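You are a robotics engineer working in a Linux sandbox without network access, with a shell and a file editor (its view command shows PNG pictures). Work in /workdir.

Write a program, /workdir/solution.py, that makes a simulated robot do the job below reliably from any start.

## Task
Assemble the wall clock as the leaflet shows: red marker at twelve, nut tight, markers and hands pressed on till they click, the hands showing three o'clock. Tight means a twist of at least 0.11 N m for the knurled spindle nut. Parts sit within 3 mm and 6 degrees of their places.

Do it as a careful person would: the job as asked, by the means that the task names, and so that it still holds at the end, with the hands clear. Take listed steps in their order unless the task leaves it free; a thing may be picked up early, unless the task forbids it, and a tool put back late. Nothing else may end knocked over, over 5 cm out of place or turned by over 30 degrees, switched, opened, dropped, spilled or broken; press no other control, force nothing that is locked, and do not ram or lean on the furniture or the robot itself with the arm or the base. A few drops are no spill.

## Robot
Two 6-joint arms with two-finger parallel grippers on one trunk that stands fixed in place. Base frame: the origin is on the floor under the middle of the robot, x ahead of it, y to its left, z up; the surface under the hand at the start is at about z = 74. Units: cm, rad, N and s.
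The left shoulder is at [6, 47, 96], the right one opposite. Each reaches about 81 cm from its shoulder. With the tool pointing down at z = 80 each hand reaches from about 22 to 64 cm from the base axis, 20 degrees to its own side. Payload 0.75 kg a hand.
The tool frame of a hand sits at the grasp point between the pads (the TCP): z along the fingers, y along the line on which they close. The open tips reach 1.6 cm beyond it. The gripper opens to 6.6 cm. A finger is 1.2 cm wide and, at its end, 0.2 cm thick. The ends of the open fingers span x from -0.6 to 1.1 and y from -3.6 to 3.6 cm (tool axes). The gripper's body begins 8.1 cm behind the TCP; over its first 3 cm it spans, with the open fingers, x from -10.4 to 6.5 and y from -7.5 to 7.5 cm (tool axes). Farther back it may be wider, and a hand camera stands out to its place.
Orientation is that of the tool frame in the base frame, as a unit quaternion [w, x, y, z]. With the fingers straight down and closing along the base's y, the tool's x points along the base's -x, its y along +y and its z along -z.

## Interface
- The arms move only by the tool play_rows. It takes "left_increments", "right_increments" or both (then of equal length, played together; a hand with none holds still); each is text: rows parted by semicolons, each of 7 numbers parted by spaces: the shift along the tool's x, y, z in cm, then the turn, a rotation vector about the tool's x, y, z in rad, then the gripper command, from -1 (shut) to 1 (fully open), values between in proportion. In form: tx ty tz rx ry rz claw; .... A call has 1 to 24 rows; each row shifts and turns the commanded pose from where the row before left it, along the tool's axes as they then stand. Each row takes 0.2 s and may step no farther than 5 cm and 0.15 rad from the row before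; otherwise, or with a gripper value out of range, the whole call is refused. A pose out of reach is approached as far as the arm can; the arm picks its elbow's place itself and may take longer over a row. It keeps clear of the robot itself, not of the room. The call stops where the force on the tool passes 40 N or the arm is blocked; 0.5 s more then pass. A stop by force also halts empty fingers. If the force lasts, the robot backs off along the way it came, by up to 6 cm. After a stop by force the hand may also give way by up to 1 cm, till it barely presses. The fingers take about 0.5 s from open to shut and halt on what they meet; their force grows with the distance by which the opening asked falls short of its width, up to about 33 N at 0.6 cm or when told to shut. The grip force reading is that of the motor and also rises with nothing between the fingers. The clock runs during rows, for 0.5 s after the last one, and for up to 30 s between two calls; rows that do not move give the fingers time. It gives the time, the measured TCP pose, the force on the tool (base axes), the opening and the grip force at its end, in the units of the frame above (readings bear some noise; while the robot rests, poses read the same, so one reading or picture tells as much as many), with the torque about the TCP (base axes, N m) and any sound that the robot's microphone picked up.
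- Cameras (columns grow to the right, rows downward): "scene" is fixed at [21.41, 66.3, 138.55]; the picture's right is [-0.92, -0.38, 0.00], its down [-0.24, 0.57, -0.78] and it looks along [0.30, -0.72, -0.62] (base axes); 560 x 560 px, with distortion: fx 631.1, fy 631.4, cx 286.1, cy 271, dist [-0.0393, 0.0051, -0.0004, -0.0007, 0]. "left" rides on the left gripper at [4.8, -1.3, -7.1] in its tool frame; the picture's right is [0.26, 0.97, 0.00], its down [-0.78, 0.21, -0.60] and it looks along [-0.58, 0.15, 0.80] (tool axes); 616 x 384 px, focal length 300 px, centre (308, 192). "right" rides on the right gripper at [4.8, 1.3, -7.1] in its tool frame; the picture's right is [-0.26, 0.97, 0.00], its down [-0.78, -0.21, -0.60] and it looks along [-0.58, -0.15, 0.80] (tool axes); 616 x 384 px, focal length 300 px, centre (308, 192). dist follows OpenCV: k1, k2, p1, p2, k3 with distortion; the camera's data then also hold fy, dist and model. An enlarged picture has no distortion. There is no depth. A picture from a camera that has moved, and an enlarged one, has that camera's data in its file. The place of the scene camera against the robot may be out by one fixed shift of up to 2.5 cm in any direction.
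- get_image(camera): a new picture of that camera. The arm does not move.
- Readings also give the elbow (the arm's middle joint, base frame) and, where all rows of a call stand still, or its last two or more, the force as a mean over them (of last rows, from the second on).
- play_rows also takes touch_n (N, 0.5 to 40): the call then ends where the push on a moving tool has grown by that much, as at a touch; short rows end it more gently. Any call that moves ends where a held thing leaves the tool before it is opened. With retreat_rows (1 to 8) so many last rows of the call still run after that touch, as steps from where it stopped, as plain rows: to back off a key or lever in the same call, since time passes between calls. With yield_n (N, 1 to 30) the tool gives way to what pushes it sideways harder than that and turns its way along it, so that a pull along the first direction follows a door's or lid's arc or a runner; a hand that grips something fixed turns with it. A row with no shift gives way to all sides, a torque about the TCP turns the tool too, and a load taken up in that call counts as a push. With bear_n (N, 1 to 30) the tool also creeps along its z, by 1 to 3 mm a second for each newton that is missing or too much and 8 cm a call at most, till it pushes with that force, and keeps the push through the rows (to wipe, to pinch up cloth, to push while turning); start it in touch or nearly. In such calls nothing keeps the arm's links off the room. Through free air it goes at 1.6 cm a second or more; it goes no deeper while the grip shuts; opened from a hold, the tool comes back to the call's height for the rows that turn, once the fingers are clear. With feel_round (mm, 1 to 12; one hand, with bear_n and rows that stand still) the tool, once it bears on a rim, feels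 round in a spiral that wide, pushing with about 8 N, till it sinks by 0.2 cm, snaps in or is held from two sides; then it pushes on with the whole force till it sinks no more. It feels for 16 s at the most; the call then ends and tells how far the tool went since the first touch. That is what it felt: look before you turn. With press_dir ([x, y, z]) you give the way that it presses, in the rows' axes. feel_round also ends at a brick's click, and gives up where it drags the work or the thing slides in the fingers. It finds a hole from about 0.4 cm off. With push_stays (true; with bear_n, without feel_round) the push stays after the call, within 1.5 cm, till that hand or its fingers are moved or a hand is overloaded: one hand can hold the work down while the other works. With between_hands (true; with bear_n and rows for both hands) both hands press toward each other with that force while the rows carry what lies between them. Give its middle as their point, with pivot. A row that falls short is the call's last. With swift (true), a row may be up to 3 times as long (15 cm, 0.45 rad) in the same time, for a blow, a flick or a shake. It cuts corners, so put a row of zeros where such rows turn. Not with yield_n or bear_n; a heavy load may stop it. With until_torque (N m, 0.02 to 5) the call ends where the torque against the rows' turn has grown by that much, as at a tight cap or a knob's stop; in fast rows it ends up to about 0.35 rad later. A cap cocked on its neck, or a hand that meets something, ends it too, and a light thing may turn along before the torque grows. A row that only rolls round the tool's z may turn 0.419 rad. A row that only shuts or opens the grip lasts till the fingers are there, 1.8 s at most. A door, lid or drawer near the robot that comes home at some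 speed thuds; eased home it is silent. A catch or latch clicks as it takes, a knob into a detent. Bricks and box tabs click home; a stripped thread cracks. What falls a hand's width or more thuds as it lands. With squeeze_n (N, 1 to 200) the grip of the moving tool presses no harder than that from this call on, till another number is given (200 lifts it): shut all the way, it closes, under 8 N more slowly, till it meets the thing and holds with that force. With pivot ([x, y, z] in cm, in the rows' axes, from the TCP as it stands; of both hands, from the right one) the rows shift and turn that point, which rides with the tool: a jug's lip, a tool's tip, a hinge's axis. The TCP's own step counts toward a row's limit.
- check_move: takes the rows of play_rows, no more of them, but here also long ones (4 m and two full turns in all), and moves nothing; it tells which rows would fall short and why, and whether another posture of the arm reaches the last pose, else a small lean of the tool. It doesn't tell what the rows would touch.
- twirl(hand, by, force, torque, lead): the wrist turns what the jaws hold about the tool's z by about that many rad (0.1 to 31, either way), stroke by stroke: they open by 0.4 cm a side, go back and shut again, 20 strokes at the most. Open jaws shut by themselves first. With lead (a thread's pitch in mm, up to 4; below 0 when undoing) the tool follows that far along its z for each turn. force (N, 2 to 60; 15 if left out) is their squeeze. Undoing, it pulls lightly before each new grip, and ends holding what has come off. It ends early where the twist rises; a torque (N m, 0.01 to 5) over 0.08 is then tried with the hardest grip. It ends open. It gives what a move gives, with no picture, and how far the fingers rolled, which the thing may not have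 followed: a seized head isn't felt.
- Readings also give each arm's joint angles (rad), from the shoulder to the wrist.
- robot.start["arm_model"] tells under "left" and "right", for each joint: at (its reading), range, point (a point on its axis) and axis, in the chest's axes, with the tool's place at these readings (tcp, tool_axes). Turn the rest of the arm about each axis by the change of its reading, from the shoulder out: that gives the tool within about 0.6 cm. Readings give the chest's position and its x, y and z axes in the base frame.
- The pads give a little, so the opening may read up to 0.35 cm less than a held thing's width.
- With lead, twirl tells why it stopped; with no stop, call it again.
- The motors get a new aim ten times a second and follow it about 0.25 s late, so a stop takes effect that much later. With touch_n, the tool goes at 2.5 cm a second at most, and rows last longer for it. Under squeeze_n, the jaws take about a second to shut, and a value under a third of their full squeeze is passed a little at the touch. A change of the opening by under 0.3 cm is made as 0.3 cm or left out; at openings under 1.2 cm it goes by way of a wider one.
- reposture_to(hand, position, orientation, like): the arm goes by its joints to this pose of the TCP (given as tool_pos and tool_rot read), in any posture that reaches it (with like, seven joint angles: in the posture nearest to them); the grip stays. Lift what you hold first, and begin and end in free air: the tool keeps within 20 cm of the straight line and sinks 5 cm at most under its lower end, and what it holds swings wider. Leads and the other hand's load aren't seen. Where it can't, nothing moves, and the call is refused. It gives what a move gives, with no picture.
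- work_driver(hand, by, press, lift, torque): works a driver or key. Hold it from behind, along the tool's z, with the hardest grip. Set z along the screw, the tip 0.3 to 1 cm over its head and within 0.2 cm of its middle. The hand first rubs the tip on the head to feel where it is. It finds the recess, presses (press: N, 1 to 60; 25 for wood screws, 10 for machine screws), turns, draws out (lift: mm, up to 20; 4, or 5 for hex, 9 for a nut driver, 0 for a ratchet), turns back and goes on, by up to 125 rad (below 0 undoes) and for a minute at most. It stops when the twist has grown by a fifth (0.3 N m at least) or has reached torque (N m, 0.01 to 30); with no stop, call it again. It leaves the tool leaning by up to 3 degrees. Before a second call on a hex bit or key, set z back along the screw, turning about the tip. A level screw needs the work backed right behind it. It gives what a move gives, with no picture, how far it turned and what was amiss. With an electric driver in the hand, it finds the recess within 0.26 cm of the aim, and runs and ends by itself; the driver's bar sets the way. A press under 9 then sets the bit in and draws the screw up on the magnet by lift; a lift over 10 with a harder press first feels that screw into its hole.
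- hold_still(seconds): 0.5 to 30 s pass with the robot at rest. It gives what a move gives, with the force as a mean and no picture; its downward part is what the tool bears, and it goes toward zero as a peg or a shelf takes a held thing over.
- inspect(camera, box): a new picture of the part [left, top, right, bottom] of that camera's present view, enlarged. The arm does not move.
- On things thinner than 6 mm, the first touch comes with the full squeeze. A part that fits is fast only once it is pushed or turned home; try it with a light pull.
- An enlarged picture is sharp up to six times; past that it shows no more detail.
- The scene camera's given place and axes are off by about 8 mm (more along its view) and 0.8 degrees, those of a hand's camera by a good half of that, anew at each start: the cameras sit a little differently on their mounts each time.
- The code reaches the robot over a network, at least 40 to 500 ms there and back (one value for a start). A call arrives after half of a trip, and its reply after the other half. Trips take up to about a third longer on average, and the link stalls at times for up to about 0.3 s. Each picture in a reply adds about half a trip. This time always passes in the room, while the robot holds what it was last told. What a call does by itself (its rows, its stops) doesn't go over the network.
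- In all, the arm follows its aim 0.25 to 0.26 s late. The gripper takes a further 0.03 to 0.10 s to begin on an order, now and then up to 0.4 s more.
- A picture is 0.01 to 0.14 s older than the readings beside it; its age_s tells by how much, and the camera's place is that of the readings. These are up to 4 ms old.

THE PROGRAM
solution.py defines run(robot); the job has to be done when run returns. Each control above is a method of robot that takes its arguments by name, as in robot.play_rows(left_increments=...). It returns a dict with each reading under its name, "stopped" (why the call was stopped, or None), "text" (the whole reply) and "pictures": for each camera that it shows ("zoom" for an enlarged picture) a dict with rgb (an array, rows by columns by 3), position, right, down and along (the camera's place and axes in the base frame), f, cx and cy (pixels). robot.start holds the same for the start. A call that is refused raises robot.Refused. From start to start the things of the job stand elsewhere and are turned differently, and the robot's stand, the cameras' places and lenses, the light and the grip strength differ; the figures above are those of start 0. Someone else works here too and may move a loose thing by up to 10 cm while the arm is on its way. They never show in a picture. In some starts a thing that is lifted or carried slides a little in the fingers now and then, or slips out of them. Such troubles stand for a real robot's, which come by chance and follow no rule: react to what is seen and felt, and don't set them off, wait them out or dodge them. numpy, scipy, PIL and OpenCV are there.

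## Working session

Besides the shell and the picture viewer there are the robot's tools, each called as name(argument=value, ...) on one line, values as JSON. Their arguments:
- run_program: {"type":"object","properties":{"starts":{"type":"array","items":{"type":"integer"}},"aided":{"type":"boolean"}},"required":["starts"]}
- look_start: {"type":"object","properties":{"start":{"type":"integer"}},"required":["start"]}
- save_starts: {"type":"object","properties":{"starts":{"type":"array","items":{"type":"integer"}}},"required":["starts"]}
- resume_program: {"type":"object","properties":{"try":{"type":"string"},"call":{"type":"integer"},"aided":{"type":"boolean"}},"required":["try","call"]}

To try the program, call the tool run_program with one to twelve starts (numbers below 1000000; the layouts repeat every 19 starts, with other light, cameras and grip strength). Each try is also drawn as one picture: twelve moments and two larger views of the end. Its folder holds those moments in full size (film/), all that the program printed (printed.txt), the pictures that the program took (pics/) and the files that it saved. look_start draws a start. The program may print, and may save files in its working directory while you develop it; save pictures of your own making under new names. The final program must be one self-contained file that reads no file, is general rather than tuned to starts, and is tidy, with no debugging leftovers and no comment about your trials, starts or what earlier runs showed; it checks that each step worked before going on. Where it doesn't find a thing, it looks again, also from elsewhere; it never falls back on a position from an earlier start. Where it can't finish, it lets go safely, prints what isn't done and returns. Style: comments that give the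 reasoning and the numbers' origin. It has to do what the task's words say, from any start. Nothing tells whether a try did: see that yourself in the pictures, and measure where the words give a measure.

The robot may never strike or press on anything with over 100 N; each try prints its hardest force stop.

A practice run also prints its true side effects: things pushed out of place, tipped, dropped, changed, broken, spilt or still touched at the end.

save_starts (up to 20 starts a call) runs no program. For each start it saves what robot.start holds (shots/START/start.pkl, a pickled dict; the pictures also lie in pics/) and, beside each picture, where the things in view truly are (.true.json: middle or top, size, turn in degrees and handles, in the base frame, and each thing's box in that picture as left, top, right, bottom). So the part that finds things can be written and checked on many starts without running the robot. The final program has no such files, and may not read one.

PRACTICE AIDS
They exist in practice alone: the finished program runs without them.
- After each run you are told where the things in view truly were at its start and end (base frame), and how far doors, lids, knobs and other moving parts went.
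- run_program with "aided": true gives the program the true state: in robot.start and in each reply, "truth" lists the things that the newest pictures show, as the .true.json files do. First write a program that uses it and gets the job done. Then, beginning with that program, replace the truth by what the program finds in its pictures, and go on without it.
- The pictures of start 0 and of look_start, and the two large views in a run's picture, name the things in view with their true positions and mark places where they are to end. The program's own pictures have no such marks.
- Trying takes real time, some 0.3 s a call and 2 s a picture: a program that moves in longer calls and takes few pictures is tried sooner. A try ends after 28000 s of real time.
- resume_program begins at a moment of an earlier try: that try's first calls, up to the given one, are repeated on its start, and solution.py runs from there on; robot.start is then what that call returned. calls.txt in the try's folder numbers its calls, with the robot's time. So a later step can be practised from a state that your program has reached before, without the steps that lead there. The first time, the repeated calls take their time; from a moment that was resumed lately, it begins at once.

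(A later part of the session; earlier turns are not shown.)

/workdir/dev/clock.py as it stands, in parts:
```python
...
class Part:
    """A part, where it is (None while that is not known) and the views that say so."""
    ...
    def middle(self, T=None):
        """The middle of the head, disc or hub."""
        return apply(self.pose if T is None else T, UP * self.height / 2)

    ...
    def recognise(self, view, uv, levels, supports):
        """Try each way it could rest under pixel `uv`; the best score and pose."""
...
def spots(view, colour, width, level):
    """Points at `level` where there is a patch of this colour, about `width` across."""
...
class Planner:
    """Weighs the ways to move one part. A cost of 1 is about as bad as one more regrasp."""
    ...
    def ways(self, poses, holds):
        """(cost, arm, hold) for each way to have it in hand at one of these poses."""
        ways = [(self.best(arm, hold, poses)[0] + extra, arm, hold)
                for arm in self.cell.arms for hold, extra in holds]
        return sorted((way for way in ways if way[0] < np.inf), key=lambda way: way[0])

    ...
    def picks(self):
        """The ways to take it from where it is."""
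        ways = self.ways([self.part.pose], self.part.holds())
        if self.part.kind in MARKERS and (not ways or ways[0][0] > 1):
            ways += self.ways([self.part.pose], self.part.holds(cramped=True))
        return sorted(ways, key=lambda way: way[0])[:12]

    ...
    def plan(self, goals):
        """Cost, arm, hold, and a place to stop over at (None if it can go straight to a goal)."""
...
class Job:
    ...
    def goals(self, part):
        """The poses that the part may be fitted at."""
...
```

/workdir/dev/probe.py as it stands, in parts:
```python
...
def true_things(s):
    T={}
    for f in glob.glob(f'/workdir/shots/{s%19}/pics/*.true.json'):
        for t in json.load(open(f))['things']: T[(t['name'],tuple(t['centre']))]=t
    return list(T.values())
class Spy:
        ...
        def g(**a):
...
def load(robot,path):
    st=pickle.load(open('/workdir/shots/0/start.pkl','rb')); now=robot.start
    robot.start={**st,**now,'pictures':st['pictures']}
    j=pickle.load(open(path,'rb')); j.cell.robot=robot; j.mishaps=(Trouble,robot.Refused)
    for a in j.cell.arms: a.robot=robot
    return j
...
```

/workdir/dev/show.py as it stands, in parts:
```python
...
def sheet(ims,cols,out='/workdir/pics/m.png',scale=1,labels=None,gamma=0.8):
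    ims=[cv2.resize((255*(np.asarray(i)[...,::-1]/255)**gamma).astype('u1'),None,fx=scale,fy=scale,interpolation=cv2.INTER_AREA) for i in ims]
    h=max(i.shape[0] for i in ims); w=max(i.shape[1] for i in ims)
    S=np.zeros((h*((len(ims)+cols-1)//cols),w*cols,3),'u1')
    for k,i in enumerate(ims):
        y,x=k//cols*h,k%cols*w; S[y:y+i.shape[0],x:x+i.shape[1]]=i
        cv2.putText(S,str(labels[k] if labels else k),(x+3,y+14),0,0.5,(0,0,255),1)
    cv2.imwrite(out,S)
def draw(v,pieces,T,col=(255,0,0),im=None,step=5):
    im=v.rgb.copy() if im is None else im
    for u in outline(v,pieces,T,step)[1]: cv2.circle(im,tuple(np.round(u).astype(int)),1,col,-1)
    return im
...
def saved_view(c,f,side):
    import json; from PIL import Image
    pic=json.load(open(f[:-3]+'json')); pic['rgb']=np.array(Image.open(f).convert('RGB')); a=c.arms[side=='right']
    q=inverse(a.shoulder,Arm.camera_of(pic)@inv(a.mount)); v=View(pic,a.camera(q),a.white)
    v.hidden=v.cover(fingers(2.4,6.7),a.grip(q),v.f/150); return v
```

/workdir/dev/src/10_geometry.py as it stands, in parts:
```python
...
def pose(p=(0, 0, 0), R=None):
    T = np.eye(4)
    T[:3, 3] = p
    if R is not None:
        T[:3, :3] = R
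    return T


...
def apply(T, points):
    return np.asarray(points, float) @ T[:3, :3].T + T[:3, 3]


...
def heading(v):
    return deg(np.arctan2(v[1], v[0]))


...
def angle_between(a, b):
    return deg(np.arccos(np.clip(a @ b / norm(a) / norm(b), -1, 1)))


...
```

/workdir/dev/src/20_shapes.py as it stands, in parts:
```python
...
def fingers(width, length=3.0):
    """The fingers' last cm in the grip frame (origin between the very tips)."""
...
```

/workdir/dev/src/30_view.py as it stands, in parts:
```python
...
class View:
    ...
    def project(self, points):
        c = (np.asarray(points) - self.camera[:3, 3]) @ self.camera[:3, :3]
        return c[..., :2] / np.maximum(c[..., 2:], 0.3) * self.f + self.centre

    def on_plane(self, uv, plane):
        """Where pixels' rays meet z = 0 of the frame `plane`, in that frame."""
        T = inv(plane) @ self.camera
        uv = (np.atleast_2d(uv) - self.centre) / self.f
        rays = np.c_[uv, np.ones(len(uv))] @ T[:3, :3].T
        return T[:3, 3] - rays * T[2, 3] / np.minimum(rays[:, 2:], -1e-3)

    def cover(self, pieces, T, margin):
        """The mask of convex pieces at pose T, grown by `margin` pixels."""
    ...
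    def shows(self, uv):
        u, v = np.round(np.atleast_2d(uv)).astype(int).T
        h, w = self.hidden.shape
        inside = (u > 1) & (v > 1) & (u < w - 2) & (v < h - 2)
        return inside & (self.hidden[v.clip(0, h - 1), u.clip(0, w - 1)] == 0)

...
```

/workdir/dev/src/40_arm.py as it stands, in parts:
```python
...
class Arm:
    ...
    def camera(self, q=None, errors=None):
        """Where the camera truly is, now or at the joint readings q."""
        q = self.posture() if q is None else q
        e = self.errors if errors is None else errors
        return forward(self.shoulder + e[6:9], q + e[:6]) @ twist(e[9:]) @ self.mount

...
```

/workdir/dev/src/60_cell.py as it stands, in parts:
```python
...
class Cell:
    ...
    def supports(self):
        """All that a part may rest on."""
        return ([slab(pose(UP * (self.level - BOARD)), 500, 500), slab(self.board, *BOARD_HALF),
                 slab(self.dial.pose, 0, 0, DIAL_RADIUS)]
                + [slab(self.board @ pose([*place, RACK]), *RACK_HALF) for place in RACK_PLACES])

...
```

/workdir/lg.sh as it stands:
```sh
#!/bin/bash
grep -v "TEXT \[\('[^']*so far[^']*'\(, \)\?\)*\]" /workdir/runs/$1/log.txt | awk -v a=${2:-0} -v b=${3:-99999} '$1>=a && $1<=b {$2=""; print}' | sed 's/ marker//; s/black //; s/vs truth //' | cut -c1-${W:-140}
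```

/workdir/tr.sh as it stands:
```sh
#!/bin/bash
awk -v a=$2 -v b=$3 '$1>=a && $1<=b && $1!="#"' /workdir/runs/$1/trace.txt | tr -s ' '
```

```bash
cd /workdir; ./tr.sh 035_start4 734 761 | cut -c1-110; echo; ./tr.sh 035_start7 568 588 | cut -c1-110; echo; ./tr.sh 035_start7 384 400 | cut -c1-110
```

```text
 734 l swing cmd 193 -194 -195 | mv 191 -189 -197 | dqc -325 1003 -853 3 -151 | lag -3 -8 -10 -3 -4 | F -10 6 
 736 l swing cmd -1 -4 -13 | mv 2 -4 -11 | dqc -6 14 20 -4 -43 | lag -4 -12 6 -3 -7 | F 3 -1 2 q2 1.09 z 77.88
 737 l steer cmd -2 0 -15 | mv -3 -1 -12 | dqc 0 23 7 -5 -20 | lag -3 0 -8 -3 3 | F 2 -1 2 q2 1.09 z 76.68 w 2
 738 l steer cmd 1 1 -8 | mv -1 0 -10 | dqc 0 13 3 4 -17 | lag -2 -5 -5 -1 -4 | F -3 2 2 q2 1.10 z 75.69 w 2.4
 739 l steer cmd 2 0 -5 | mv 2 -1 -5 | dqc 0 8 1 5 -17 | lag -2 -4 -7 1 2 | F 1 -1 2 q2 1.10 z 75.20 w 2.47 tq
 740 l steer cmd 0 1 0 | mv 0 2 -2 | dqc 0 0 0 4 3 | lag -2 -9 -4 -1 -1 | F -10 4 1 q2 1.10 z 75.04 w 2.47 tq 
 741 l steer cmd 0 -1 0 | mv 0 -1 -1 | dqc 0 0 0 -3 -3 | lag -1 -10 -3 -5 -1 | F 1 0 1 q2 1.10 z 74.97 w 2.47 
 742 l swing cmd 0 0 13 | mv -2 -1 14 | dqc 2 -22 -4 -5 29 | lag 1 -8 -5 -1 -4 | F -11 5 1 q2 1.09 z 76.33 w 2
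 743 l steer cmd 2 1 -6 | mv 3 0 -2 | dqc 0 9 2 8 -18 | lag 1 -2 -7 2 -2 | F -1 -1 2 q2 1.09 z 76.07 w 2.47 tq
 744 l steer cmd -1 1 -9 | mv -1 2 -9 | dqc 0 14 2 3 -11 | lag 1 -4 -3 -1 -10 | F -4 1 3 q2 1.10 z 75.22 w 2.4
 745 l steer cmd 1 -1 0 | mv 0 0 -3 | dqc 0 0 0 -2 -5 | lag 1 -9 -5 -3 -8 | F -10 4 2 q2 1.10 z 74.95 w 2.47 t
 746 l steer cmd 1 -1 0 | mv 1 -1 0 | dqc 0 0 0 -2 -5 | lag 1 -11 -1 0 -9 | F -4 1 2 q2 1.10 z 74.94 w 2.47 tq
 747 l steer cmd 0 1 0 | mv 0 0 0 | dqc 0 0 0 2 4 | lag 1 -10 -3 2 -1 | F -5 2 2 q2 1.10 z 74.93 w 2.47 tq 0.0
 748 l steer cmd -1 1 0 | mv 0 0 0 | dqc 0 0 0 2 6 | lag 2 -10 -3 2 4 | F -1 0 2 q2 1.10 z 74.89 w 2.47 tq 0.0
 749 l steer cmd -1 0 0 | mv -1 2 0 | dqc 0 0 0 1 4 | lag 1 -9 -5 -1 1 | F -6 3 1 q2 1.10 z 74.90 w 2.47 tq 0.
 750 l steer cmd 1 -1 0 | mv 0 0 0 | dqc 0 0 0 -5 -5 | lag 1 -10 -4 -7 -4 | F 1 -1 3 q2 1.10 z 74.89 w 2.47 tq
 751 l steer cmd 1 -1 0 | mv 0 -1 0 | dqc 0 0 0 -5 -5 | lag -1 -11 -2 2 -10 | F -8 4 2 q2 1.10 z 74.87 w 2.47 
 752 l steer cmd 1 0 0 | mv 1 0 0 | dqc 0 0 0 4 -3 | lag 0 -12 -1 1 -11 | F -7 3 2 q2 1.10 z 74.86 w 2.47 tq 0
 753 l swing cmd -1 0 15 | mv 0 0 13 | dqc 0 -27 -2 0 32 | lag 0 -18 3 0 -7 | F -7 3 1 q2 1.09 z 76.19 w 2.47 
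 754 l steer cmd 0 0 -4 | mv 1 -1 0 | dqc 0 7 2 0 -6 | lag 0 -11 3 0 -4 | F -2 1 2 q2 1.10 z 76.16 w 2.47 tq -
 755 l steer cmd -2 1 -4 | mv -2 1 -5 | dqc 0 6 1 1 1 | lag 1 -14 5 0 -8 | F -12 5 1 q2 1.10 z 75.65 w 2.47 tq
 756 l steer cmd 1 0 -4 | mv 1 -1 -1 | dqc 0 7 1 0 -12 | lag 0 -10 8 1 -15 | F -3 2 3 q2 1.10 z 75.52 w 2.47 t
 757 l steer cmd 0 0 -3 | mv 1 0 -3 | dqc 0 5 1 1 -4 | lag 1 -12 12 0 -13 | F 0 0 2 q2 1.10 z 75.25 w 2.47 tq 
 758 l steer cmd -1 1 0 | mv -2 1 -4 | dqc 0 0 0 1 6 | lag 0 -11 -3 3 5 | F 4 -3 3 q2 1.10 z 74.88 w 2.45 tq 0
 759 l steer cmd 1 -1 0 | mv 0 0 0 | dqc 0 0 0 -1 -5 | lag 0 -11 -3 0 -1 | F -6 3 1 q2 1.10 z 74.89 w 2.47 tq 
 760 l steer cmd 1 -1 0 | mv 0 0 0 | dqc 0 0 0 -1 -5 | lag 0 -11 -3 -1 -6 | F -11 6 3 q2 1.10 z 74.89 w 2.47 t
 761 l steer cmd 1 -1 0 | mv 1 -1 1 | dqc 0 0 0 -1 -5 | lag 1 -13 3 -2 -12 | F -11 5 2 q2 1.10 z 74.94 w 2.47 

 568 r swing cmd 135 -9 -31 | mv 134 -9 -21 | dqc -511 333 -808 2055 65 | lag 1 -12 -9 1 0 | F -12 -4 1 q2 1.1
 570 r swing cmd 2 2 -10 | mv 3 2 -6 | dqc 0 20 0 21 -27 | lag 1 -8 -6 6 -1 | F -3 -2 2 q2 1.17 z 79.03 w 2.69
 571 r steer cmd -1 0 -15 | mv 2 1 -13 | dqc 0 27 4 15 -24 | lag 1 -8 -1 6 2 | F 3 1 3 q2 1.17 z 77.71 w 2.69 
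 572 r steer cmd -2 0 -9 | mv -3 1 -8 | dqc 0 15 1 5 -2 | lag 1 -6 -3 -2 -1 | F 3 1 3 q2 1.17 z 76.93 w 2.69 t
 573 r steer cmd 1 -1 -7 | mv 0 -2 -9 | dqc 0 13 0 -3 -16 | lag 0 -8 -4 5 -4 | F -4 -2 3 q2 1.17 z 76.00 w 2.6
 574 r steer cmd 2 1 1 | mv 1 1 0 | dqc 0 0 0 8 -9 | lag 1 -9 -3 4 -8 | F -3 -1 2 q2 1.17 z 76.04 w 2.69 tq 0.
 575 r swing cmd 1 0 16 | mv 2 0 16 | dqc -1 -28 -1 -9 24 | lag 0 -5 -13 0 13 | F 4 1 2 q2 1.17 z 77.64 w 2.69
 576 r steer cmd -2 0 -8 | mv -3 -1 -9 | dqc 0 14 1 6 -4 | lag 0 -7 -8 12 -2 | F -5 -2 3 q2 1.17 z 76.74 w 2.6
 577 r steer cmd 1 1 -4 | mv 0 2 -4 | dqc 0 9 0 11 -16 | lag 0 -5 -11 1 -6 | F -4 -2 2 q2 1.17 z 76.38 w 2.69 
 578 r steer cmd 2 -1 0 | mv 4 0 0 | dqc 0 0 0 -8 -8 | lag 0 -7 -10 -5 1 | F 1 0 2 q2 1.17 z 76.42 w 2.69 tq -
 579 r steer cmd -2 0 -2 | mv -2 -1 -5 | dqc 0 3 0 -2 7 | lag 0 -10 -11 -3 3 | F -9 -3 2 q2 1.17 z 75.95 w 2.6
 580 r steer cmd 0 1 0 | mv 0 0 0 | dqc 0 0 0 6 -3 | lag -1 -11 -9 6 1 | F -3 -2 2 q2 1.17 z 75.95 w 2.69 tq 0
 581 r swing cmd 0 0 18 | mv 1 1 18 | dqc -2 -30 -7 -12 37 | lag -2 -11 -7 6 1 | F -12 -4 2 q2 1.17 z 77.78 w 
 582 r steer cmd 0 -1 -9 | mv 1 -1 -6 | dqc 0 15 1 1 -13 | lag -1 -8 -4 5 -3 | F -7 -2 2 q2 1.17 z 77.20 w 2.6
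 583 r steer cmd -1 0 -4 | mv 0 -1 -4 | dqc 0 7 0 3 -1 | lag 0 -6 -5 7 1 | F -1 0 2 q2 1.17 z 76.84 w 2.69 tq 
 584 r steer cmd -1 1 -6 | mv -2 1 -8 | dqc 0 11 0 10 -6 | lag -1 -9 -4 7 -5 | F -4 -1 3 q2 1.17 z 76.09 w 2.6
 585 r steer cmd 1 0 0 | mv 0 0 -1 | dqc 0 0 0 -3 -7 | lag 0 -11 -4 -3 -10 | F -10 -3 2 q2 1.17 z 75.98 w 2.69
 586 r steer cmd 1 0 0 | mv 2 -1 0 | dqc 0 0 0 -2 -7 | lag 0 -11 -6 -2 -4 | F -2 -1 2 q2 1.17 z 76.00 w 2.69 t
 587 r steer cmd -1 0 0 | mv 1 0 0 | dqc 0 0 0 3 3 | lag 0 -12 -2 6 -2 | F 1 1 2 q2 1.17 z 76.00 w 2.69 tq -0.
 588 r steer cmd -1 0 0 | mv -1 1 0 | dqc 0 0 0 3 7 | lag -1 -11 -6 5 4 | F -7 -2 2 q2 1.17 z 75.98 w 2.69 tq 

 384 r open_to cmd 0 0 0 | mv 0 0 1 | dqc 0 0 0 0 0 | lag 0 -45 -10 0 4 | F 2 2 -4 q2 1.57 z 80.24 w 2.69 tq 0
 385 r swing cmd 170 -165 -21 | mv 169 -160 -5 | dqc -740 240 -335 953 211 | lag -1 -6 -18 5 6 | F -9 -2 2 q2 
 387 r swing cmd 3 2 -10 | mv 2 3 -8 | dqc 0 22 -1 19 -29 | lag 0 -9 -14 2 -6 | F -10 -2 2 q2 1.23 z 79.32 w 2
 388 r steer cmd 2 -1 -14 | mv 2 -1 -13 | dqc 0 25 4 6 -34 | lag 0 -7 -11 6 -7 | F -8 -2 3 q2 1.24 z 78.03 w 2
 389 r steer cmd -1 1 -7 | mv 1 0 -5 | dqc 0 13 1 9 -8 | lag 0 -4 -9 11 -1 | F -4 -2 3 q2 1.24 z 77.52 w 2.69 
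 390 r steer cmd -2 1 -7 | mv 0 2 -7 | dqc 0 14 1 9 -1 | lag 0 -4 -9 4 10 | F 1 -1 3 q2 1.24 z 76.86 w 2.69 tq
 391 r steer cmd -2 -1 0 | mv -1 -1 -1 | dqc 0 0 0 -7 11 | lag 0 -7 -8 2 13 | F -3 0 2 q2 1.24 z 76.72 w 2.69 
 392 r steer cmd -1 0 0 | mv -3 -1 -2 | dqc 0 0 0 -3 3 | lag 0 -10 -6 5 2 | F -8 -2 2 q2 1.24 z 76.54 w 2.69 t
 393 r steer cmd 2 0 0 | mv 0 0 0 | dqc 0 0 0 2 -12 | lag 0 -11 -5 7 -9 | F -10 -3 2 q2 1.24 z 76.53 w 2.69 tq
 394 r steer cmd 2 0 0 | mv 2 0 0 | dqc 0 0 0 2 -11 | lag 0 -12 -2 8 -14 | F -11 -3 4 q2 1.24 z 76.54 w 2.66 t
 395 r swing cmd -1 0 11 | mv 5 1 13 | dqc 1 -26 10 -7 10 | lag 1 -11 4 2 4 | F 3 1 2 q2 1.25 z 77.89 w 2.69 t
 396 r swing cmd -6 -1 -6 | mv -5 -1 -5 | dqc 1 7 6 -4 12 | lag 2 -9 4 1 8 | F 2 0 2 q2 1.25 z 77.43 w 2.69 tq
 397 r steer cmd 0 0 -7 | mv -2 -1 -7 | dqc 0 13 0 5 -11 | lag 2 -6 -2 1 3 | F 3 0 2 q2 1.25 z 76.75 w 2.69 tq
 398 r steer cmd 2 1 0 | mv 0 0 -1 | dqc 0 0 0 5 -11 | lag 1 -8 -2 6 -3 | F -2 -1 2 q2 1.25 z 76.64 w 2.69 tq 
 399 r steer cmd 2 0 0 | mv 1 0 0 | dqc 0 0 0 3 -10 | lag 1 -8 -4 4 -7 | F -3 -1 2 q2 1.25 z 76.63 w 2.69 tq 0
 400 r steer cmd 1 0 0 | mv 1 -1 0 | dqc 0 0 0 0 -5 | lag 2 -9 -3 6 -9 | F -6 -1 2 q2 1.25 z 76.58 w 2.69 tq -
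```

```bash
cd /workdir; ./tr.sh 035_start4 1068 1096 | cut -c1-125; ./lg.sh 035_start4 1060 1180 | cut -c1-130
```

```text
1068 l swing cmd -17 431 126 | mv -14 429 135 | dqc 874 -948 982 -49 39 | lag 7 -5 3 -1 4 | F -1 0 2 q2 1.92 z 98.91 w 6.60 t
1069 r swing cmd 262 332 -178 | mv 259 327 -183 | dqc 573 1108 -956 -537 -659 | lag 2 1 -29 5 7 | F -5 -4 2 q2 1.00 z 80.12 w
1071 r swing cmd 5 5 -9 | mv 6 5 -11 | dqc 2 40 -42 -8 -8 | lag 2 -7 -20 5 -3 | F -10 -9 3 q2 0.95 z 78.95 w 2.16 tq -0.04 
1072 r steer cmd -1 1 -14 | mv -1 1 -14 | dqc 0 23 1 -6 -21 | lag 1 -12 -8 0 -15 | F -9 -8 3 q2 0.95 z 77.57 w 2.16 tq -0.02 
1073 r steer cmd 0 0 -5 | mv 1 0 -5 | dqc 0 8 0 -6 -7 | lag 1 -14 -4 1 -16 | F -10 -8 2 q2 0.95 z 77.11 w 2.16 tq -0.02 
1074 r steer cmd 0 0 -6 | mv 2 1 0 | dqc 0 10 -1 -4 -5 | lag 1 -4 -11 11 1 | F 1 2 1 q2 0.95 z 77.16 w 2.16 tq -0.03 
1075 r steer cmd -2 -2 -8 | mv -4 -2 -12 | dqc 0 11 -1 7 7 | lag 1 -8 -12 6 0 | F -6 -4 2 q2 0.95 z 75.99 w 2.16 tq -0.01 
1076 r steer cmd 1 1 1 | mv 0 0 0 | dqc 0 0 0 -9 -8 | lag 2 -10 -11 0 -5 | F -7 -4 2 q2 0.95 z 75.94 w 2.16 tq -0.01 
1077 r steer cmd 1 1 1 | mv 0 1 0 | dqc 0 0 0 -7 -6 | lag 1 -12 -7 -7 -11 | F -8 -6 3 q2 0.95 z 75.96 w 2.16 tq 0.02 
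1078 r steer cmd 1 0 1 | mv 3 -1 2 | dqc 0 0 0 -8 0 | lag 2 -11 -9 8 -3 | F -4 -3 2 q2 0.95 z 76.15 w 2.16 tq -0.04 
1079 r steer cmd -2 0 -2 | mv -2 0 -2 | dqc 0 0 0 19 5 | lag 2 -12 -7 7 -3 | F -7 -5 1 q2 0.95 z 75.98 w 2.16 tq 0.02 
1080 r swing cmd -2 -2 9 | mv -1 0 13 | dqc 2 -27 24 -5 7 | lag 2 -8 -4 4 0 | F 2 2 2 q2 0.98 z 77.31 w 2.16 tq -0.07 
1081 r steer cmd 0 0 -7 | mv -1 -1 -9 | dqc 0 14 -2 -13 -11 | lag 3 -9 -5 -7 -7 | F -5 -4 3 q2 0.97 z 76.38 w 2.16 tq -0.04 
1082 r steer cmd 2 1 1 | mv 2 0 0 | dqc 0 0 0 -12 -9 | lag 3 -12 -5 1 -3 | F -2 -1 3 q2 0.97 z 76.35 w 2.16 tq 0.01 
1083 r steer cmd -1 1 0 | mv 0 0 0 | dqc 0 0 0 7 -1 | lag 2 -12 -5 10 -4 | F -4 -4 4 q2 0.97 z 76.35 w 2.16 tq -0.04 
1084 r swing cmd -2 -1 7 | mv -2 2 10 | dqc 0 -18 4 24 24 | lag -1 -10 -3 14 1 | F 2 3 2 q2 0.98 z 77.37 w 2.16 tq -0.01 
1085 r steer cmd 1 -1 -7 | mv 1 -1 -6 | dqc 0 15 -1 -25 -10 | lag 0 -8 -3 7 -2 | F 3 2 3 q2 0.98 z 76.77 w 2.16 tq -0.02 
1086 r steer cmd 0 0 -2 | mv -1 -1 -4 | dqc 0 4 -1 -5 -4 | lag -1 -11 -1 4 -7 | F -4 -3 3 q2 0.98 z 76.35 w 2.16 tq -0.02 
1087 r steer cmd 1 1 1 | mv 0 0 -1 | dqc 0 0 0 -8 -6 | lag 0 -11 -4 -6 -10 | F -8 -5 2 q2 0.98 z 76.24 w 2.16 tq 0.03 
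1088 r steer cmd 2 1 1 | mv 2 2 1 | dqc 0 0 0 -11 -8 | lag 0 -11 -7 -3 0 | F 1 1 1 q2 0.98 z 76.37 w 2.16 tq -0.00 
1089 r steer cmd 0 -1 0 | mv 0 -2 -1 | dqc 0 0 0 0 8 | lag 0 -12 -8 4 1 | F -4 -4 2 q2 0.98 z 76.29 w 2.16 tq 0.01 
1090 r steer cmd 0 1 0 | mv -1 -1 -1 | dqc 0 0 0 7 -1 | lag -1 -14 -5 9 -10 | F -10 -8 2 q2 0.98 z 76.18 w 2.16 tq 0.07 
1091 r steer cmd 0 2 0 | mv 0 1 0 | dqc 0 0 0 1 -8 | lag -1 -12 -9 12 -9 | F -6 -6 2 q2 0.98 z 76.22 w 2.16 tq -0.02 
1092 r steer cmd 0 1 0 | mv 1 2 0 | dqc 0 0 0 2 -4 | lag 0 -14 -5 2 -5 | F -2 -2 2 q2 0.98 z 76.22 w 2.16 tq 0.03 
1093 r steer cmd 0 -1 0 | mv 0 -1 1 | dqc 0 0 0 -2 8 | lag 0 -14 -6 10 2 | F -3 -4 2 q2 0.98 z 76.28 w 2.16 tq -0.05 
1094 r steer cmd -1 -1 -1 | mv -1 -1 -1 | dqc 0 0 0 5 7 | lag 0 -14 -5 7 2 | F -7 -4 2 q2 0.98 z 76.16 w 2.16 tq 0.01 
1095 r open_to cmd 0 0 0 | mv 0 0 0 | dqc 0 0 0 0 0 | lag -1 -15 -3 11 -1 | F -4 -2 2 q2 0.98 z 76.19 w 1.30 tq 0.01 
1096 r lift cmd 4 3 60 | mv 1 0 35 | dqc 1 -102 9 25 42 | lag 0 -52 -6 9 6 | F 8 6 -4 q2 0.99 z 79.66 w 1.30 tq 0.01 
1061  screw True calls 107
1066  gauge [ 0.03 -1.26] [1 4 0] tilt 1/1
1066  FIT hour hand try 1
1066  move hour hand right from [ 62.5 -10.9 76.2] tilt 0 hold 38 stopover [ 58.4 -18.4 74.7] tilt 0
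1070  see True moved 1 1 0 0.98 [2 6 -1] tilt 0/0 2
1094  down True [-0.4 0.2 -4.1] F -7 -4 2 calls 24 q2 0.98
1098  inhand False [0. 0. 0.] [0. 0. 0.] 0.20 w 1.3
1106  move hour hand right from [ 58.5 -18.2 75.2] tilt 0 hold 20
1109  see False moved 0 0 0 0.22 [7 -1 -1] tilt 0/0 0
1109  !! Trying again (hour hand): it is no longer where it was
1111  search [ 58.35 -18.8 78.75] ['hour hand']
1128  searched True 4 views
1128  hour hand [ 58.5 -18.5 75.4] [2 5 1] tilt 0/0 2
1128  FIT hour hand try 2
1128  move hour hand right from [ 58.5 -18.5 75.4] tilt 0 hold 20
1131  see True moved -1 0 0 1.00 [1 5 1] tilt 0/0 1
1135  down True [-0.1 -0. 0.7] F 0 1 2 calls 4 q2 1.20
1140  inhand True [-0.8 -0.3 -0.4] [-0.6 -1.7 0.4] 0.98 w 1.27
1155  enter [ 0.2 -0.2 2.5] F -2 -4 4 pushes 0 calls 15 q2 1.19 q4 0.90 tilt 17 hour 0
1159  press True [22] sank 2.1
1165  gauge [-0. -0.14] [0 3 -1] tilt 1/1
1165  FIT teal minute hand try 1
1165  move teal minute hand right from [ 62.7 -22.5 76.8] tilt 1 hold -45
1168  see True moved -1 -3 0 0.85 no truth 1
1172  down True [-0.4 -0.1 -0. ] F -8 -1 4 calls 4 q2 0.99
1173  !! Trying again (minute hand): the fingers shut to 0.0 cm
1175  search [ 62.81 -22.83 77.22] ['teal minute hand']
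```

```bash
cd /workdir; for s in 1 4 7; do ./lg.sh 035_start$s | awk '/search None/{c++} c==1' | awk '/FIT/{exit} {print}' | tr -s ' ' | cut -c1-80; done; ls runs/035_start7/pics | wc -l; ls runs/035_start7/pics | sed -n '60,70p'; ls runs/035_start7 | tr '\n' ' '
```

```text
79 search None all
294 searched True 36 views
294 blue square [39.1 12.6 75.6] [1 2 -1] tilt 90/90 2
294 green square [ 51.5 -26.3 77. ] [3 4 -1] tilt 13/0 2
294 yellow square [49.9 26.1 75.7] [0 2 -1] tilt 89/90 2
294 red square [ 39.7 -35.1 75.6] [0 2 -2] tilt 90/90 2
294 round [46.3 10.7 76.9] [0 2 -2] tilt 0/0 1
294 round [ 57.6 -32.6 75.5] [2 2 -2] tilt 90/90 1
294 round [51.8 10.6 76.9] [0 2 -2] tilt 0/0 1
294 round [51.8 15.8 76.9] [-1 2 -2] tilt 0/0 2
294 round [ 51.3 -36.7 76.9] [1 3 -2] tilt 0/0 1
294 round [ 45.9 -31.5 77.1] [0 3 0] tilt 7/0 2
294 round [41.1 23.2 75.5] [-1 3 -2] tilt 89/90 2
294 round [ 41.3 -25.4 75.5] [1 0 -2] tilt 89/90 1
294 orange rosette [62.3 8. 76.1] [0 2 -2] tilt 0/0 2
294 brass nut [62.4 16.5 76.2] [0 2 -2] tilt 0/0 1
294 hour hand [ 62.1 -21. 76.2] [2 2 -1] tilt 0/0 1
294 teal minute hand [ 62. -32.5 76.3] no truth 1
79 search None all
90 dial True 0 2 1 [ 0. 0.6 -0.1]
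134 dial True 2 -2 -2 [-0.1 0.2 -0. ]
175 dial True -1 2 1 [-0.1 -0.3 -0.1]
205 dial True 2 1 0 [0.4 0.4 0. ]
255 dial True -1 1 2 [ 0. -0.1 0. ]
267 dial True 0 -2 2 [-0.6 0.2 0.1]
275 dial True 0 0 -3 [ 0.5 -0. -0.1]
291 searched True 37 views
291 blue square [40.4 24.2 75.6] [-1 6 -2] tilt 90/90 2
291 green square [ 52.2 -16.7 77. ] [3 3 -1] tilt 0/0 1
291 yellow square [54.6 33.5 75.6] [-2 5 -2] tilt 90/90 2
291 red square [ 43.6 -23.6 75.7] [3 5 -1] tilt 89/90 1
291 round [45.8 20.3 76.9] [-1 4 -2] tilt 0/0 1
291 round [51.3 20.4 76.9] [-1 5 -2] tilt 0/0 2
291 round [ 52.2 -21.9 77.4] [2 3 3] tilt 1/0 2
291 round [ 57.4 -27.9 76. ] [3 4 3] tilt 90/90 2
291 round [ 38.6 -21.6 75.5] [4 1 -2] tilt 90/90 1
291 round [55.5 24.9 75.5] [-1 4 -2] tilt 89/90 2
291 round [40. 28.9 75.5] [-2 5 -2] tilt 89/90 2
291 round [ 43.1 -13.8 75.8] [1 4 1] tilt 90/90 2
291 orange rosette [61.8 18.1 76.1] [-2 5 -2] tilt 1/0 2
291 brass nut [61.7 26.6 76.2] [-2 5 -2] tilt 0/0 2
291 hour hand [ 62.5 -10.9 76.2] [2 5 -1] tilt 0/0 1
291 teal minute hand [ 62.7 -22.5 76.8] no truth 2
80 search None all
196 dial True 0 1 8 [ 2.5 -1.7 -0.5]
201 dial True -1 -3 -11 [-2.8 0.8 0.5]
211 dial True 1 1 2 [-0.4 0.3 0.1]
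230 dial True 0 0 -2 [1.4 1.1 0.1]
239 dial True 0 1 1 [-1.2 -0.8 -0.1]
350 searched False 51 views
350 blue square [43.4 18. 75.6] [-2 4 -2] tilt 89/90 2
350 green square [ 56.9 -25.4 76.9] [1 6 -2] tilt 0/0 1
350 yellow square [55.7 28.6 75.6] [-2 6 -2] tilt 89/90 2
350 red square [ 51.7 -35.9 76.9] [3 6 -2] tilt 0/0 2
350 round [ 57. -30.6 76.9] [2 6 -2] tilt 0/0 2
350 round [49.9 6.4 75.5] [-2 6 -2] tilt 90/90 1
350 round [44.1 23. 75.5] [-2 4 -2] tilt 90/90 1
350 round [ 43.8 -26.3 75.5] [1 5 -2] tilt 89/90 1
350 round [ 48.7 -30.9 75.5] [3 6 -2] tilt 90/90 1
350 round [55.9 7.4 75.5] [-1 6 -2] tilt 89/90 2
350 round [59.9 16.7 75.5] [-1 7 -2] tilt 90/90 1
350 MISSING round
350 orange rosette [66.7 9.3 76.1] [-1 7 -2] tilt 1/0 2
350 brass nut [66.6 17.7 76.2] [-1 6 -2] tilt 0/0 1
350 hour hand [ 67.3 -19.7 76.2] [1 8 -1] tilt 0/0 2
350 teal minute hand [ 67.5 -31.2 76.3] no truth 1
488
087_zoom.png
090_zoom.json
090_zoom.png
092_zoom.json
092_zoom.png
095_zoom.json
095_zoom.png
097_zoom.json
097_zoom.png
100_right.json
100_right.png
calls.txt film film.png job_350.pkl job_383.pkl job_439.pkl job_508.pkl job_566.pkl job_606.pkl job_645.pkl job_675.pkl job_728.pkl job_785.pkl job_834.pkl job_884.pkl log.txt pics pics.pkl printed.txt solution.py trace.txt 
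```

```bash
cd /workdir; cat > /tmp/s.py <<'E'
import sys; sys.path.insert(0,'/workdir/dev')
from show import *
run=sys.argv[1]; s=int(run.split('start')[1]); d=f'/workdir/runs/{run}/'
jf=sorted(glob.glob(d+'job_*.pkl'),key=lambda f:int(f.split('_')[-1][:-4]))[0]; j=pickle.load(open(jf,'rb')); c=j.cell; last=int(jf.split('_')[-1][:-4])
T=[t for t in true_things(s) if 'dial' not in t['name']]
off=np.median([min((p.middle()-t['centre'] for t in T),key=norm) for p in c.parts if p.pose is not None],axis=0)
col=lambda n:'black' if 'round' in n or 'short' in n else 'orange' if 'rosette' in n else 'brass' if 'nut' in n else 'teal' if 'long' in n else n.split()[0]
W={p.colour:p.width for p in c.parts[::-1]}
res={k:[] for k in range(len(T))}
for f in sorted(glob.glob(d+'pics/*_left.png')+glob.glob(d+'pics/*_right.png')):
    n=int(os.path.basename(f)[:3])
    if not 80<=n<=last: continue
    v=saved_view(c,f,'left' if 'left' in f else 'right'); sp={}
    for k,t in enumerate(T):
        p=np.array(t['centre'])+off; uv=v.project(p)
        if v.shows(uv)[0]:
            cc=col(t['name'])
            if cc not in sp: sp[cc]=spots(v,cc,W[cc],c.level+1.2)
            q=v.on_plane(uv,pose(UP*(c.level+1.2)))[0]
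            ok=len(sp[cc]) and norm(sp[cc][:,:2]-q[:2],axis=1).min()<1.2
            res[k].append(('%d'%n if ok else '(%d)'%n))
for k,t in enumerate(T): print(t['name'][:12],np.round(t['centre'],0),t['tilt'],' '.join(res[k][:14]))
E
python3 /tmp/s.py 035_start7
```

```text
centre roset [67.  9. 76.] 0 105 (177) 211 (229) 281 332 349
round hour m [50.  6. 76.] 90 170 177 200 (203) (211) 295 323 336 349
round hour m [44. 23. 76.] 90 (105) (177) (182) 188 (289) 303 (310) 323 336
yellow squar [56. 28. 76.] 90 170 196 203 (211) (295) (303) (310) (313) 332
round hour m [56.  6. 76.] 90 105 (177) (200) (203) (211) (229) (281) 295 323 332 349
round hour m [60. 16. 76.] 90 105 (170) (211) 295 332 349
green square [ 57. -26.  77.] 0 118 159 (211) (229) 245 (252) 274 336
round hour m [ 44. -26.  76.] 90 83 (100) (123) 146 (229) (239) 252 336
round hour m [ 48. -32.  76.] 90 126 146 (222) 245 252 336
blue square  [44. 18. 76.] 90 170 (177) 182 200 (289) 303 (310) (323) 336
round hour m [ 57. -31.  77.] 0 118 126 (133) 146 (159) (222) (239) 245 252 (274) 336
round hour m [ 61. -36.  76.] 90 (118) (126) 140 146 222 229 239 274
red square h [ 51. -36.  77.] 0 126 (133) 140 (222) 245 (274)
knurled spin [67. 17. 76.] 0 (105) (188) 203 (211) 295 (332)
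short hour h [ 68. -22.  76.] 0 (105) (165) (211) 222 (229) (239) (245) (274)
```

```bash
cd /workdir; cat > /tmp/s2.py <<'E'
exec(open('/tmp/s.py').read().split('res=')[0])
k=int(sys.argv[2]); t=T[k]; p=np.array(t['centre'])+off; ims=[];lab=[]
for n in map(int,sys.argv[3].split(',')):
    f=glob.glob(d+'pics/%03d_*.png'%n)[0]; side='left' if 'left' in f else 'right' if 'right' in f else sys.argv[4]
    v=saved_view(c,f,side); im=v.rgb.copy(); cv2.circle(im,tuple(v.project(p).round().astype(int)),22,(255,0,0),1)
    if 'zoom' not in f:
      for q in spots(v,col(t['name']),W[col(t['name'])],c.level+1.2): cv2.circle(im,tuple(v.project(q).round().astype(int)),14,(0,200,0),1)
    ims.append(im); lab.append(n)
sheet(ims,2,labels=lab)
E
python3 /tmp/s2.py 035_start7 11 118,126,140,146,222,229
```

```text
(no output)
```

View /workdir/pics/m.png

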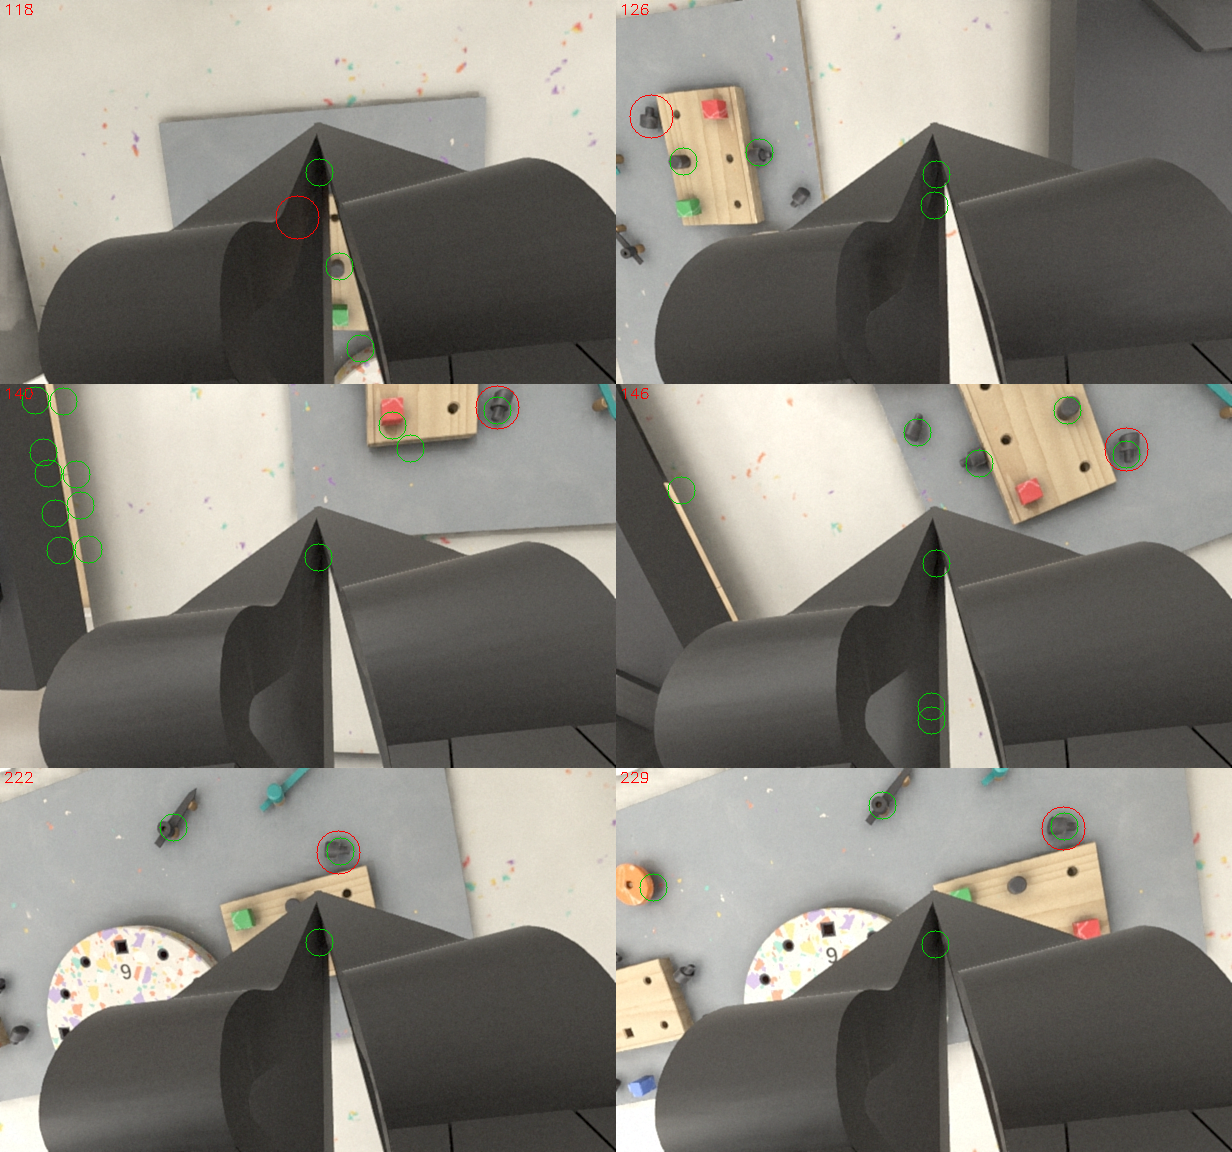

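```bash
cd /workdir; cat > /tmp/s3.py <<'E'
exec(open('/tmp/s.py').read().split('res=')[0])
levels = {"table": c.level - BOARD, "board": c.level, "post": c.level + POST, "rack": c.level + RACK, "dial": c.dial.pose[2, 3]}
side=None; ims=[];lab=[]; ks=[int(k) for k in sys.argv[2].split(',')] if len(sys.argv)>2 else range(len(T)); out={k:[] for k in ks}
for f in sorted(glob.glob(d+'pics/*.png')):
    n=int(os.path.basename(f)[:3])
    if 'zoom' not in f: side='left' if 'left' in f else 'right'; continue
    if not 80<=n<=last: continue
    v=saved_view(c,f,side); v.hidden=v.cover(fingers(0,6.7),v.camera@inv(c.arms[side=='right'].eye),v.f/150); v.screens=c.supports()[2:]
    for k in ks:
        t=T[k]; p=np.array(t['centre'])+off; uv=v.project(p)
        if norm(uv-[308,192])>110: continue
        kind='round' if 'round' in t['name'] else 'square' if 'square' in t['name'] else 'rosette' if 'roset' in t['name'] else 'nut' if 'nut' in t['name'] else 'hour hand' if 'short' in t['name'] else 'minute hand'
        part=Part(kind,col(t['name'])); sc,P=part.recognise(v,uv,levels,c.supports())
        out[k].append('%d:%.2f'%(n,sc))
        if sc<0.75 and P is not None: ims.append(draw(v,part.pieces,P)); lab.append('%d %.2f tilt %d z %.1f'%(n,sc,angle_between(P[:3,2],UP),part.middle(P)[2]))
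for k in ks: print(k,T[k]['name'][:12],np.round(T[k]['centre']),' '.join(out[k]))
if ims: sheet(ims[:12],3,scale=0.7,labels=lab)
E
python3 /tmp/s3.py 035_start7
```

```text
0 centre roset [67.  9. 76.] 215:1.00
1 round hour m [50.  6. 76.] 172:0.99 179:0.98
2 round hour m [44. 23. 76.] 189:0.98
3 yellow squar [56. 28. 76.] 173:0.49 197:0.60 212:0.51
4 round hour m [56.  6. 76.] 110:0.79 113:0.78 178:0.50 297:0.98 325:1.00
5 round hour m [60. 16. 76.] 109:0.94 213:0.94 296:0.95 333:0.97
6 green square [ 57. -26.  77.] 162:1.00 249:0.75 261:0.97
7 round hour m [ 44. -26.  76.] 147:0.97 343:0.99
8 round hour m [ 48. -32.  76.] 128:0.83 150:0.46
9 blue square  [44. 18. 76.] 174:1.00 185:0.99
10 round hour m [ 57. -31.  77.] 127:1.00 148:0.98
11 round hour m [ 61. -36.  76.] 141:0.98 151:0.95 225:0.98 231:0.98
12 red square h [ 51. -36.  77.] 129:0.99 142:1.00
13 knurled spin [67. 17. 76.] 204:1.00
14 short hour h [ 68. -22.  76.] 114:0.52
```

View /workdir/pics/m.png

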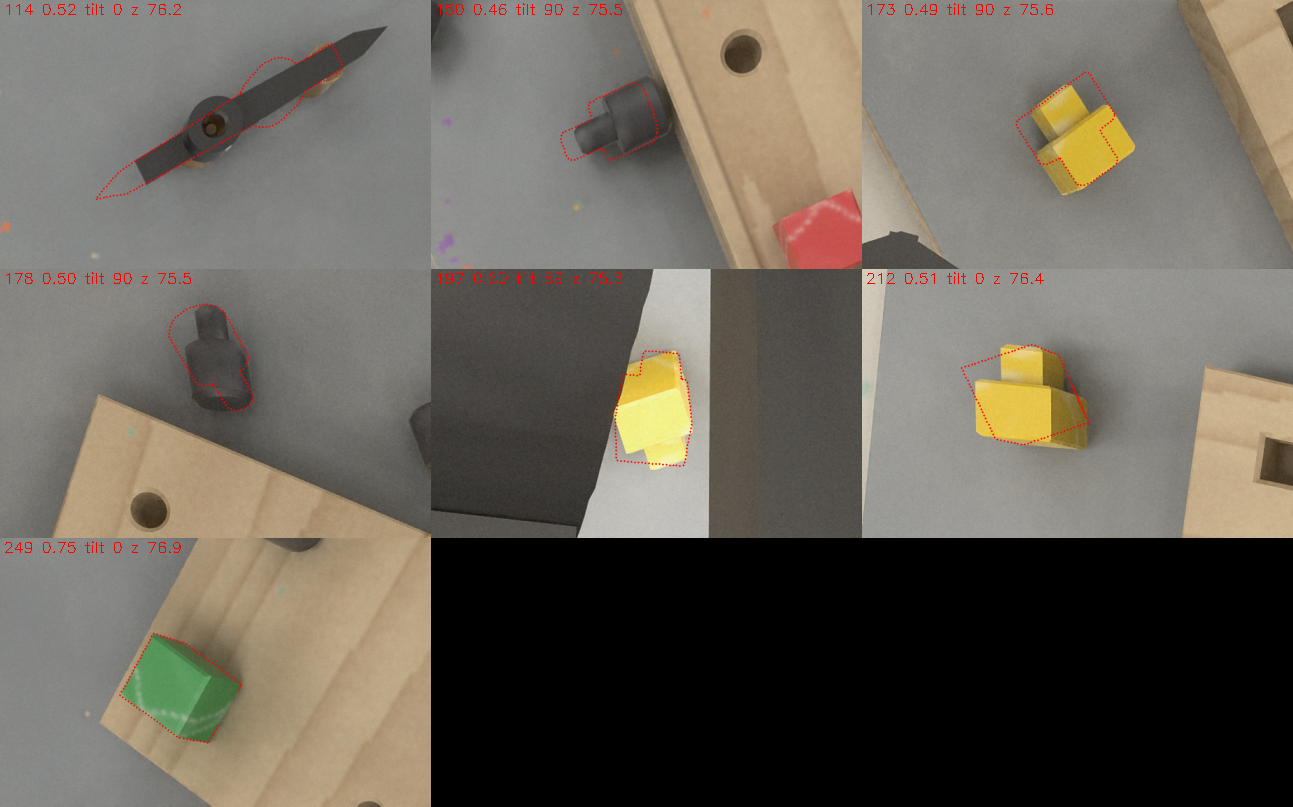

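```bash
cd /workdir; python3 /tmp/s2.py 035_start7 3 196,200,203,211; ./tr.sh 035_start7 192 204 | cut -c1-120
cat > /tmp/s4.py <<'E'
exec(open('/tmp/s.py').read().split('res=')[0])
levels = {"table": c.level - BOARD, "board": c.level, "post": c.level + POST, "rack": c.level + RACK, "dial": c.dial.pose[2, 3]}
p=np.array(T[11]['centre'])+off
for a,b in ((140,141),(146,151),(222,225),(229,231)):
    vs=[]
    for n in (a,b):
        v=saved_view(c,glob.glob(d+'pics/%03d_*.png'%n)[0],'right'); v.hidden=v.cover(fingers(0,6.7),v.camera@inv(c.arms[1].eye),v.f/150); v.screens=c.supports()[2:]; vs.append(v)
    q=min(spots(vs[0],'black',1.6,c.level+1.2),key=lambda q:norm(q-p))
    for kind in ('round','hour hand'):
        part=Part(kind,'black'); sc,P=part.recognise(vs[1],vs[1].project(q),levels,c.supports()); print(a,q.round(1),kind,'%.2f'%sc,part.middle(P).round(1))
E
python3 /tmp/s4.py 035_start7; ./lg.sh 035_start7 351 900 | grep -E "search|MISS|round +\[" | head
```

```text
 194 r open_to cmd 0 0 0 | mv 1 0 1 | dqc 0 0 0 0 0 | lag 2 -2 -20 4 8 | F -5 -1 0 q2 1.61 z 96.31 w 0.00 tq -0.01 
 195 r swing cmd 6 100 1 | mv 4 100 2 | dqc 204 147 -223 -93 122 | lag -3 5 -28 5 6 | F -7 -5 -1 q2 1.38 z 96.44 w 0.00 
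 199 r open_to cmd 0 0 0 | mv 0 0 1 | dqc 0 0 0 0 0 | lag -3 3 -24 5 4 | F -7 -4 -1 q2 1.38 z 96.46 w 0.00 tq 0.00 
 200 r swing cmd -266 111 0 | mv -262 110 3 | dqc 631 -407 567 -157 -50 | lag 1 -1 -10 5 4 | F 1 2 4 q2 1.95 z 96.69 w 0
 204 r open_to cmd 0 0 0 | mv 0 0 0 | dqc 0 0 0 0 0 | lag 1 -2 -11 5 4 | F 1 2 4 q2 1.95 z 96.59 w 0.00 tq -0.01 
140 [ 61.  -36.3  75.9] round 0.52 [ 61.5 -36.1  75.5]
140 [ 61.  -36.3  75.9] hour hand 0.47 [ 61.  -36.   76.2]
146 [ 60.8 -36.2  75.9] round 0.49 [ 61.4 -36.1  75.5]
146 [ 60.8 -36.2  75.9] hour hand 0.40 [ 60.8 -36.4  75.2]
222 [ 61.1 -36.   75.9] round 0.47 [ 61.5 -36.2  75.5]
222 [ 61.1 -36.   75.9] hour hand 0.32 [ 60.9 -36.2  75.2]
229 [ 61.2 -35.8  75.9] round 0.46 [ 61.1 -36.1  75.5]
229 [ 61.2 -35.8  75.9] hour hand 0.28 [ 61.3 -35.4  76.2]
```

View /workdir/pics/m.png

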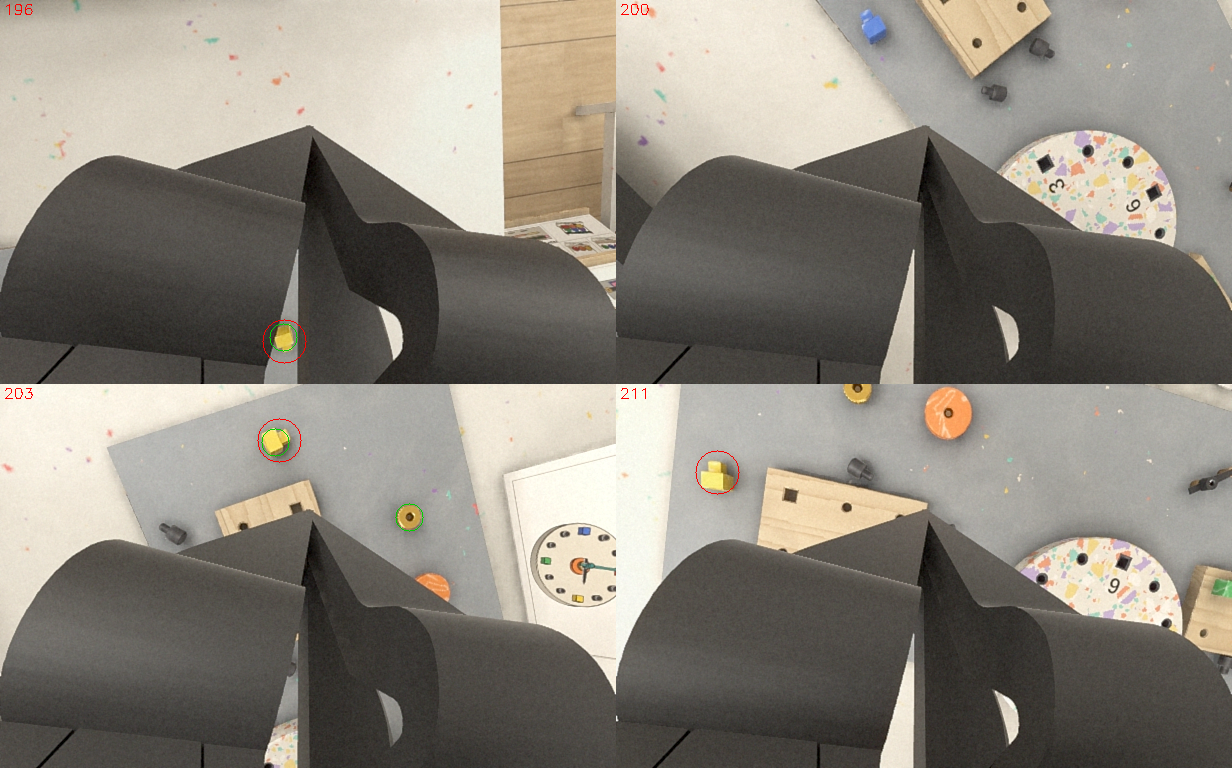

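```bash
cd /workdir; cat > /tmp/q.py <<'E'
import sys; sys.path.insert(0,'/workdir/dev')
from show import *
j=pickle.load(open(sys.argv[1],'rb')); c=j.cell
print('board',c.board[:3,3].round(1),heading(c.board[:2,0]).round(1),'dial',c.dial.pose[:3,3].round(1),heading(c.dial.pose[:2,0]).round(1))
for p in c.parts:
    if not p.done and p.kind in MARKERS and p.pose is not None:
        pl=Planner(c,p); goals=j.goals(p); t=time.time()
        print(p.name,p.middle().round(1),'axis',p.pose[:3,2].round(2),'in board',apply(inv(c.board),p.middle()).round(2),'picks',[round(w[0],2) for w in pl.picks()][:5],'goals',[g[:3,3].round(0) for g in goals])
        holds = [(hold, extra) for hold, extra in p.holds() if hold[0, 2] > 0]
        print('  puts',[round(w[0],2) for w in pl.ways(goals,holds)][:5],'plan',pl.plan(goals)[0],'%.1fs'%(time.time()-t))
E
python3 /tmp/q.py runs/035_start7/job_884.pkl; python3 /tmp/s2.py 035_start7 4 177,295,323,349
```

```text
board [58.6 -7.2 74.7] 1.1 dial [ 48.1 -10.8  77.3] 173.5
black round marker [55.9  7.4 75.5] axis [-0.47  0.88  0.  ] in board [-2.42 14.64  0.8 ] picks [] goals [array([ 43., -18.,  77.]), array([ 40., -14.,  77.])]
  puts [np.float64(0.07), np.float64(0.11), np.float64(0.16), np.float64(0.19), np.float64(0.21)] plan inf 0.2s
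```

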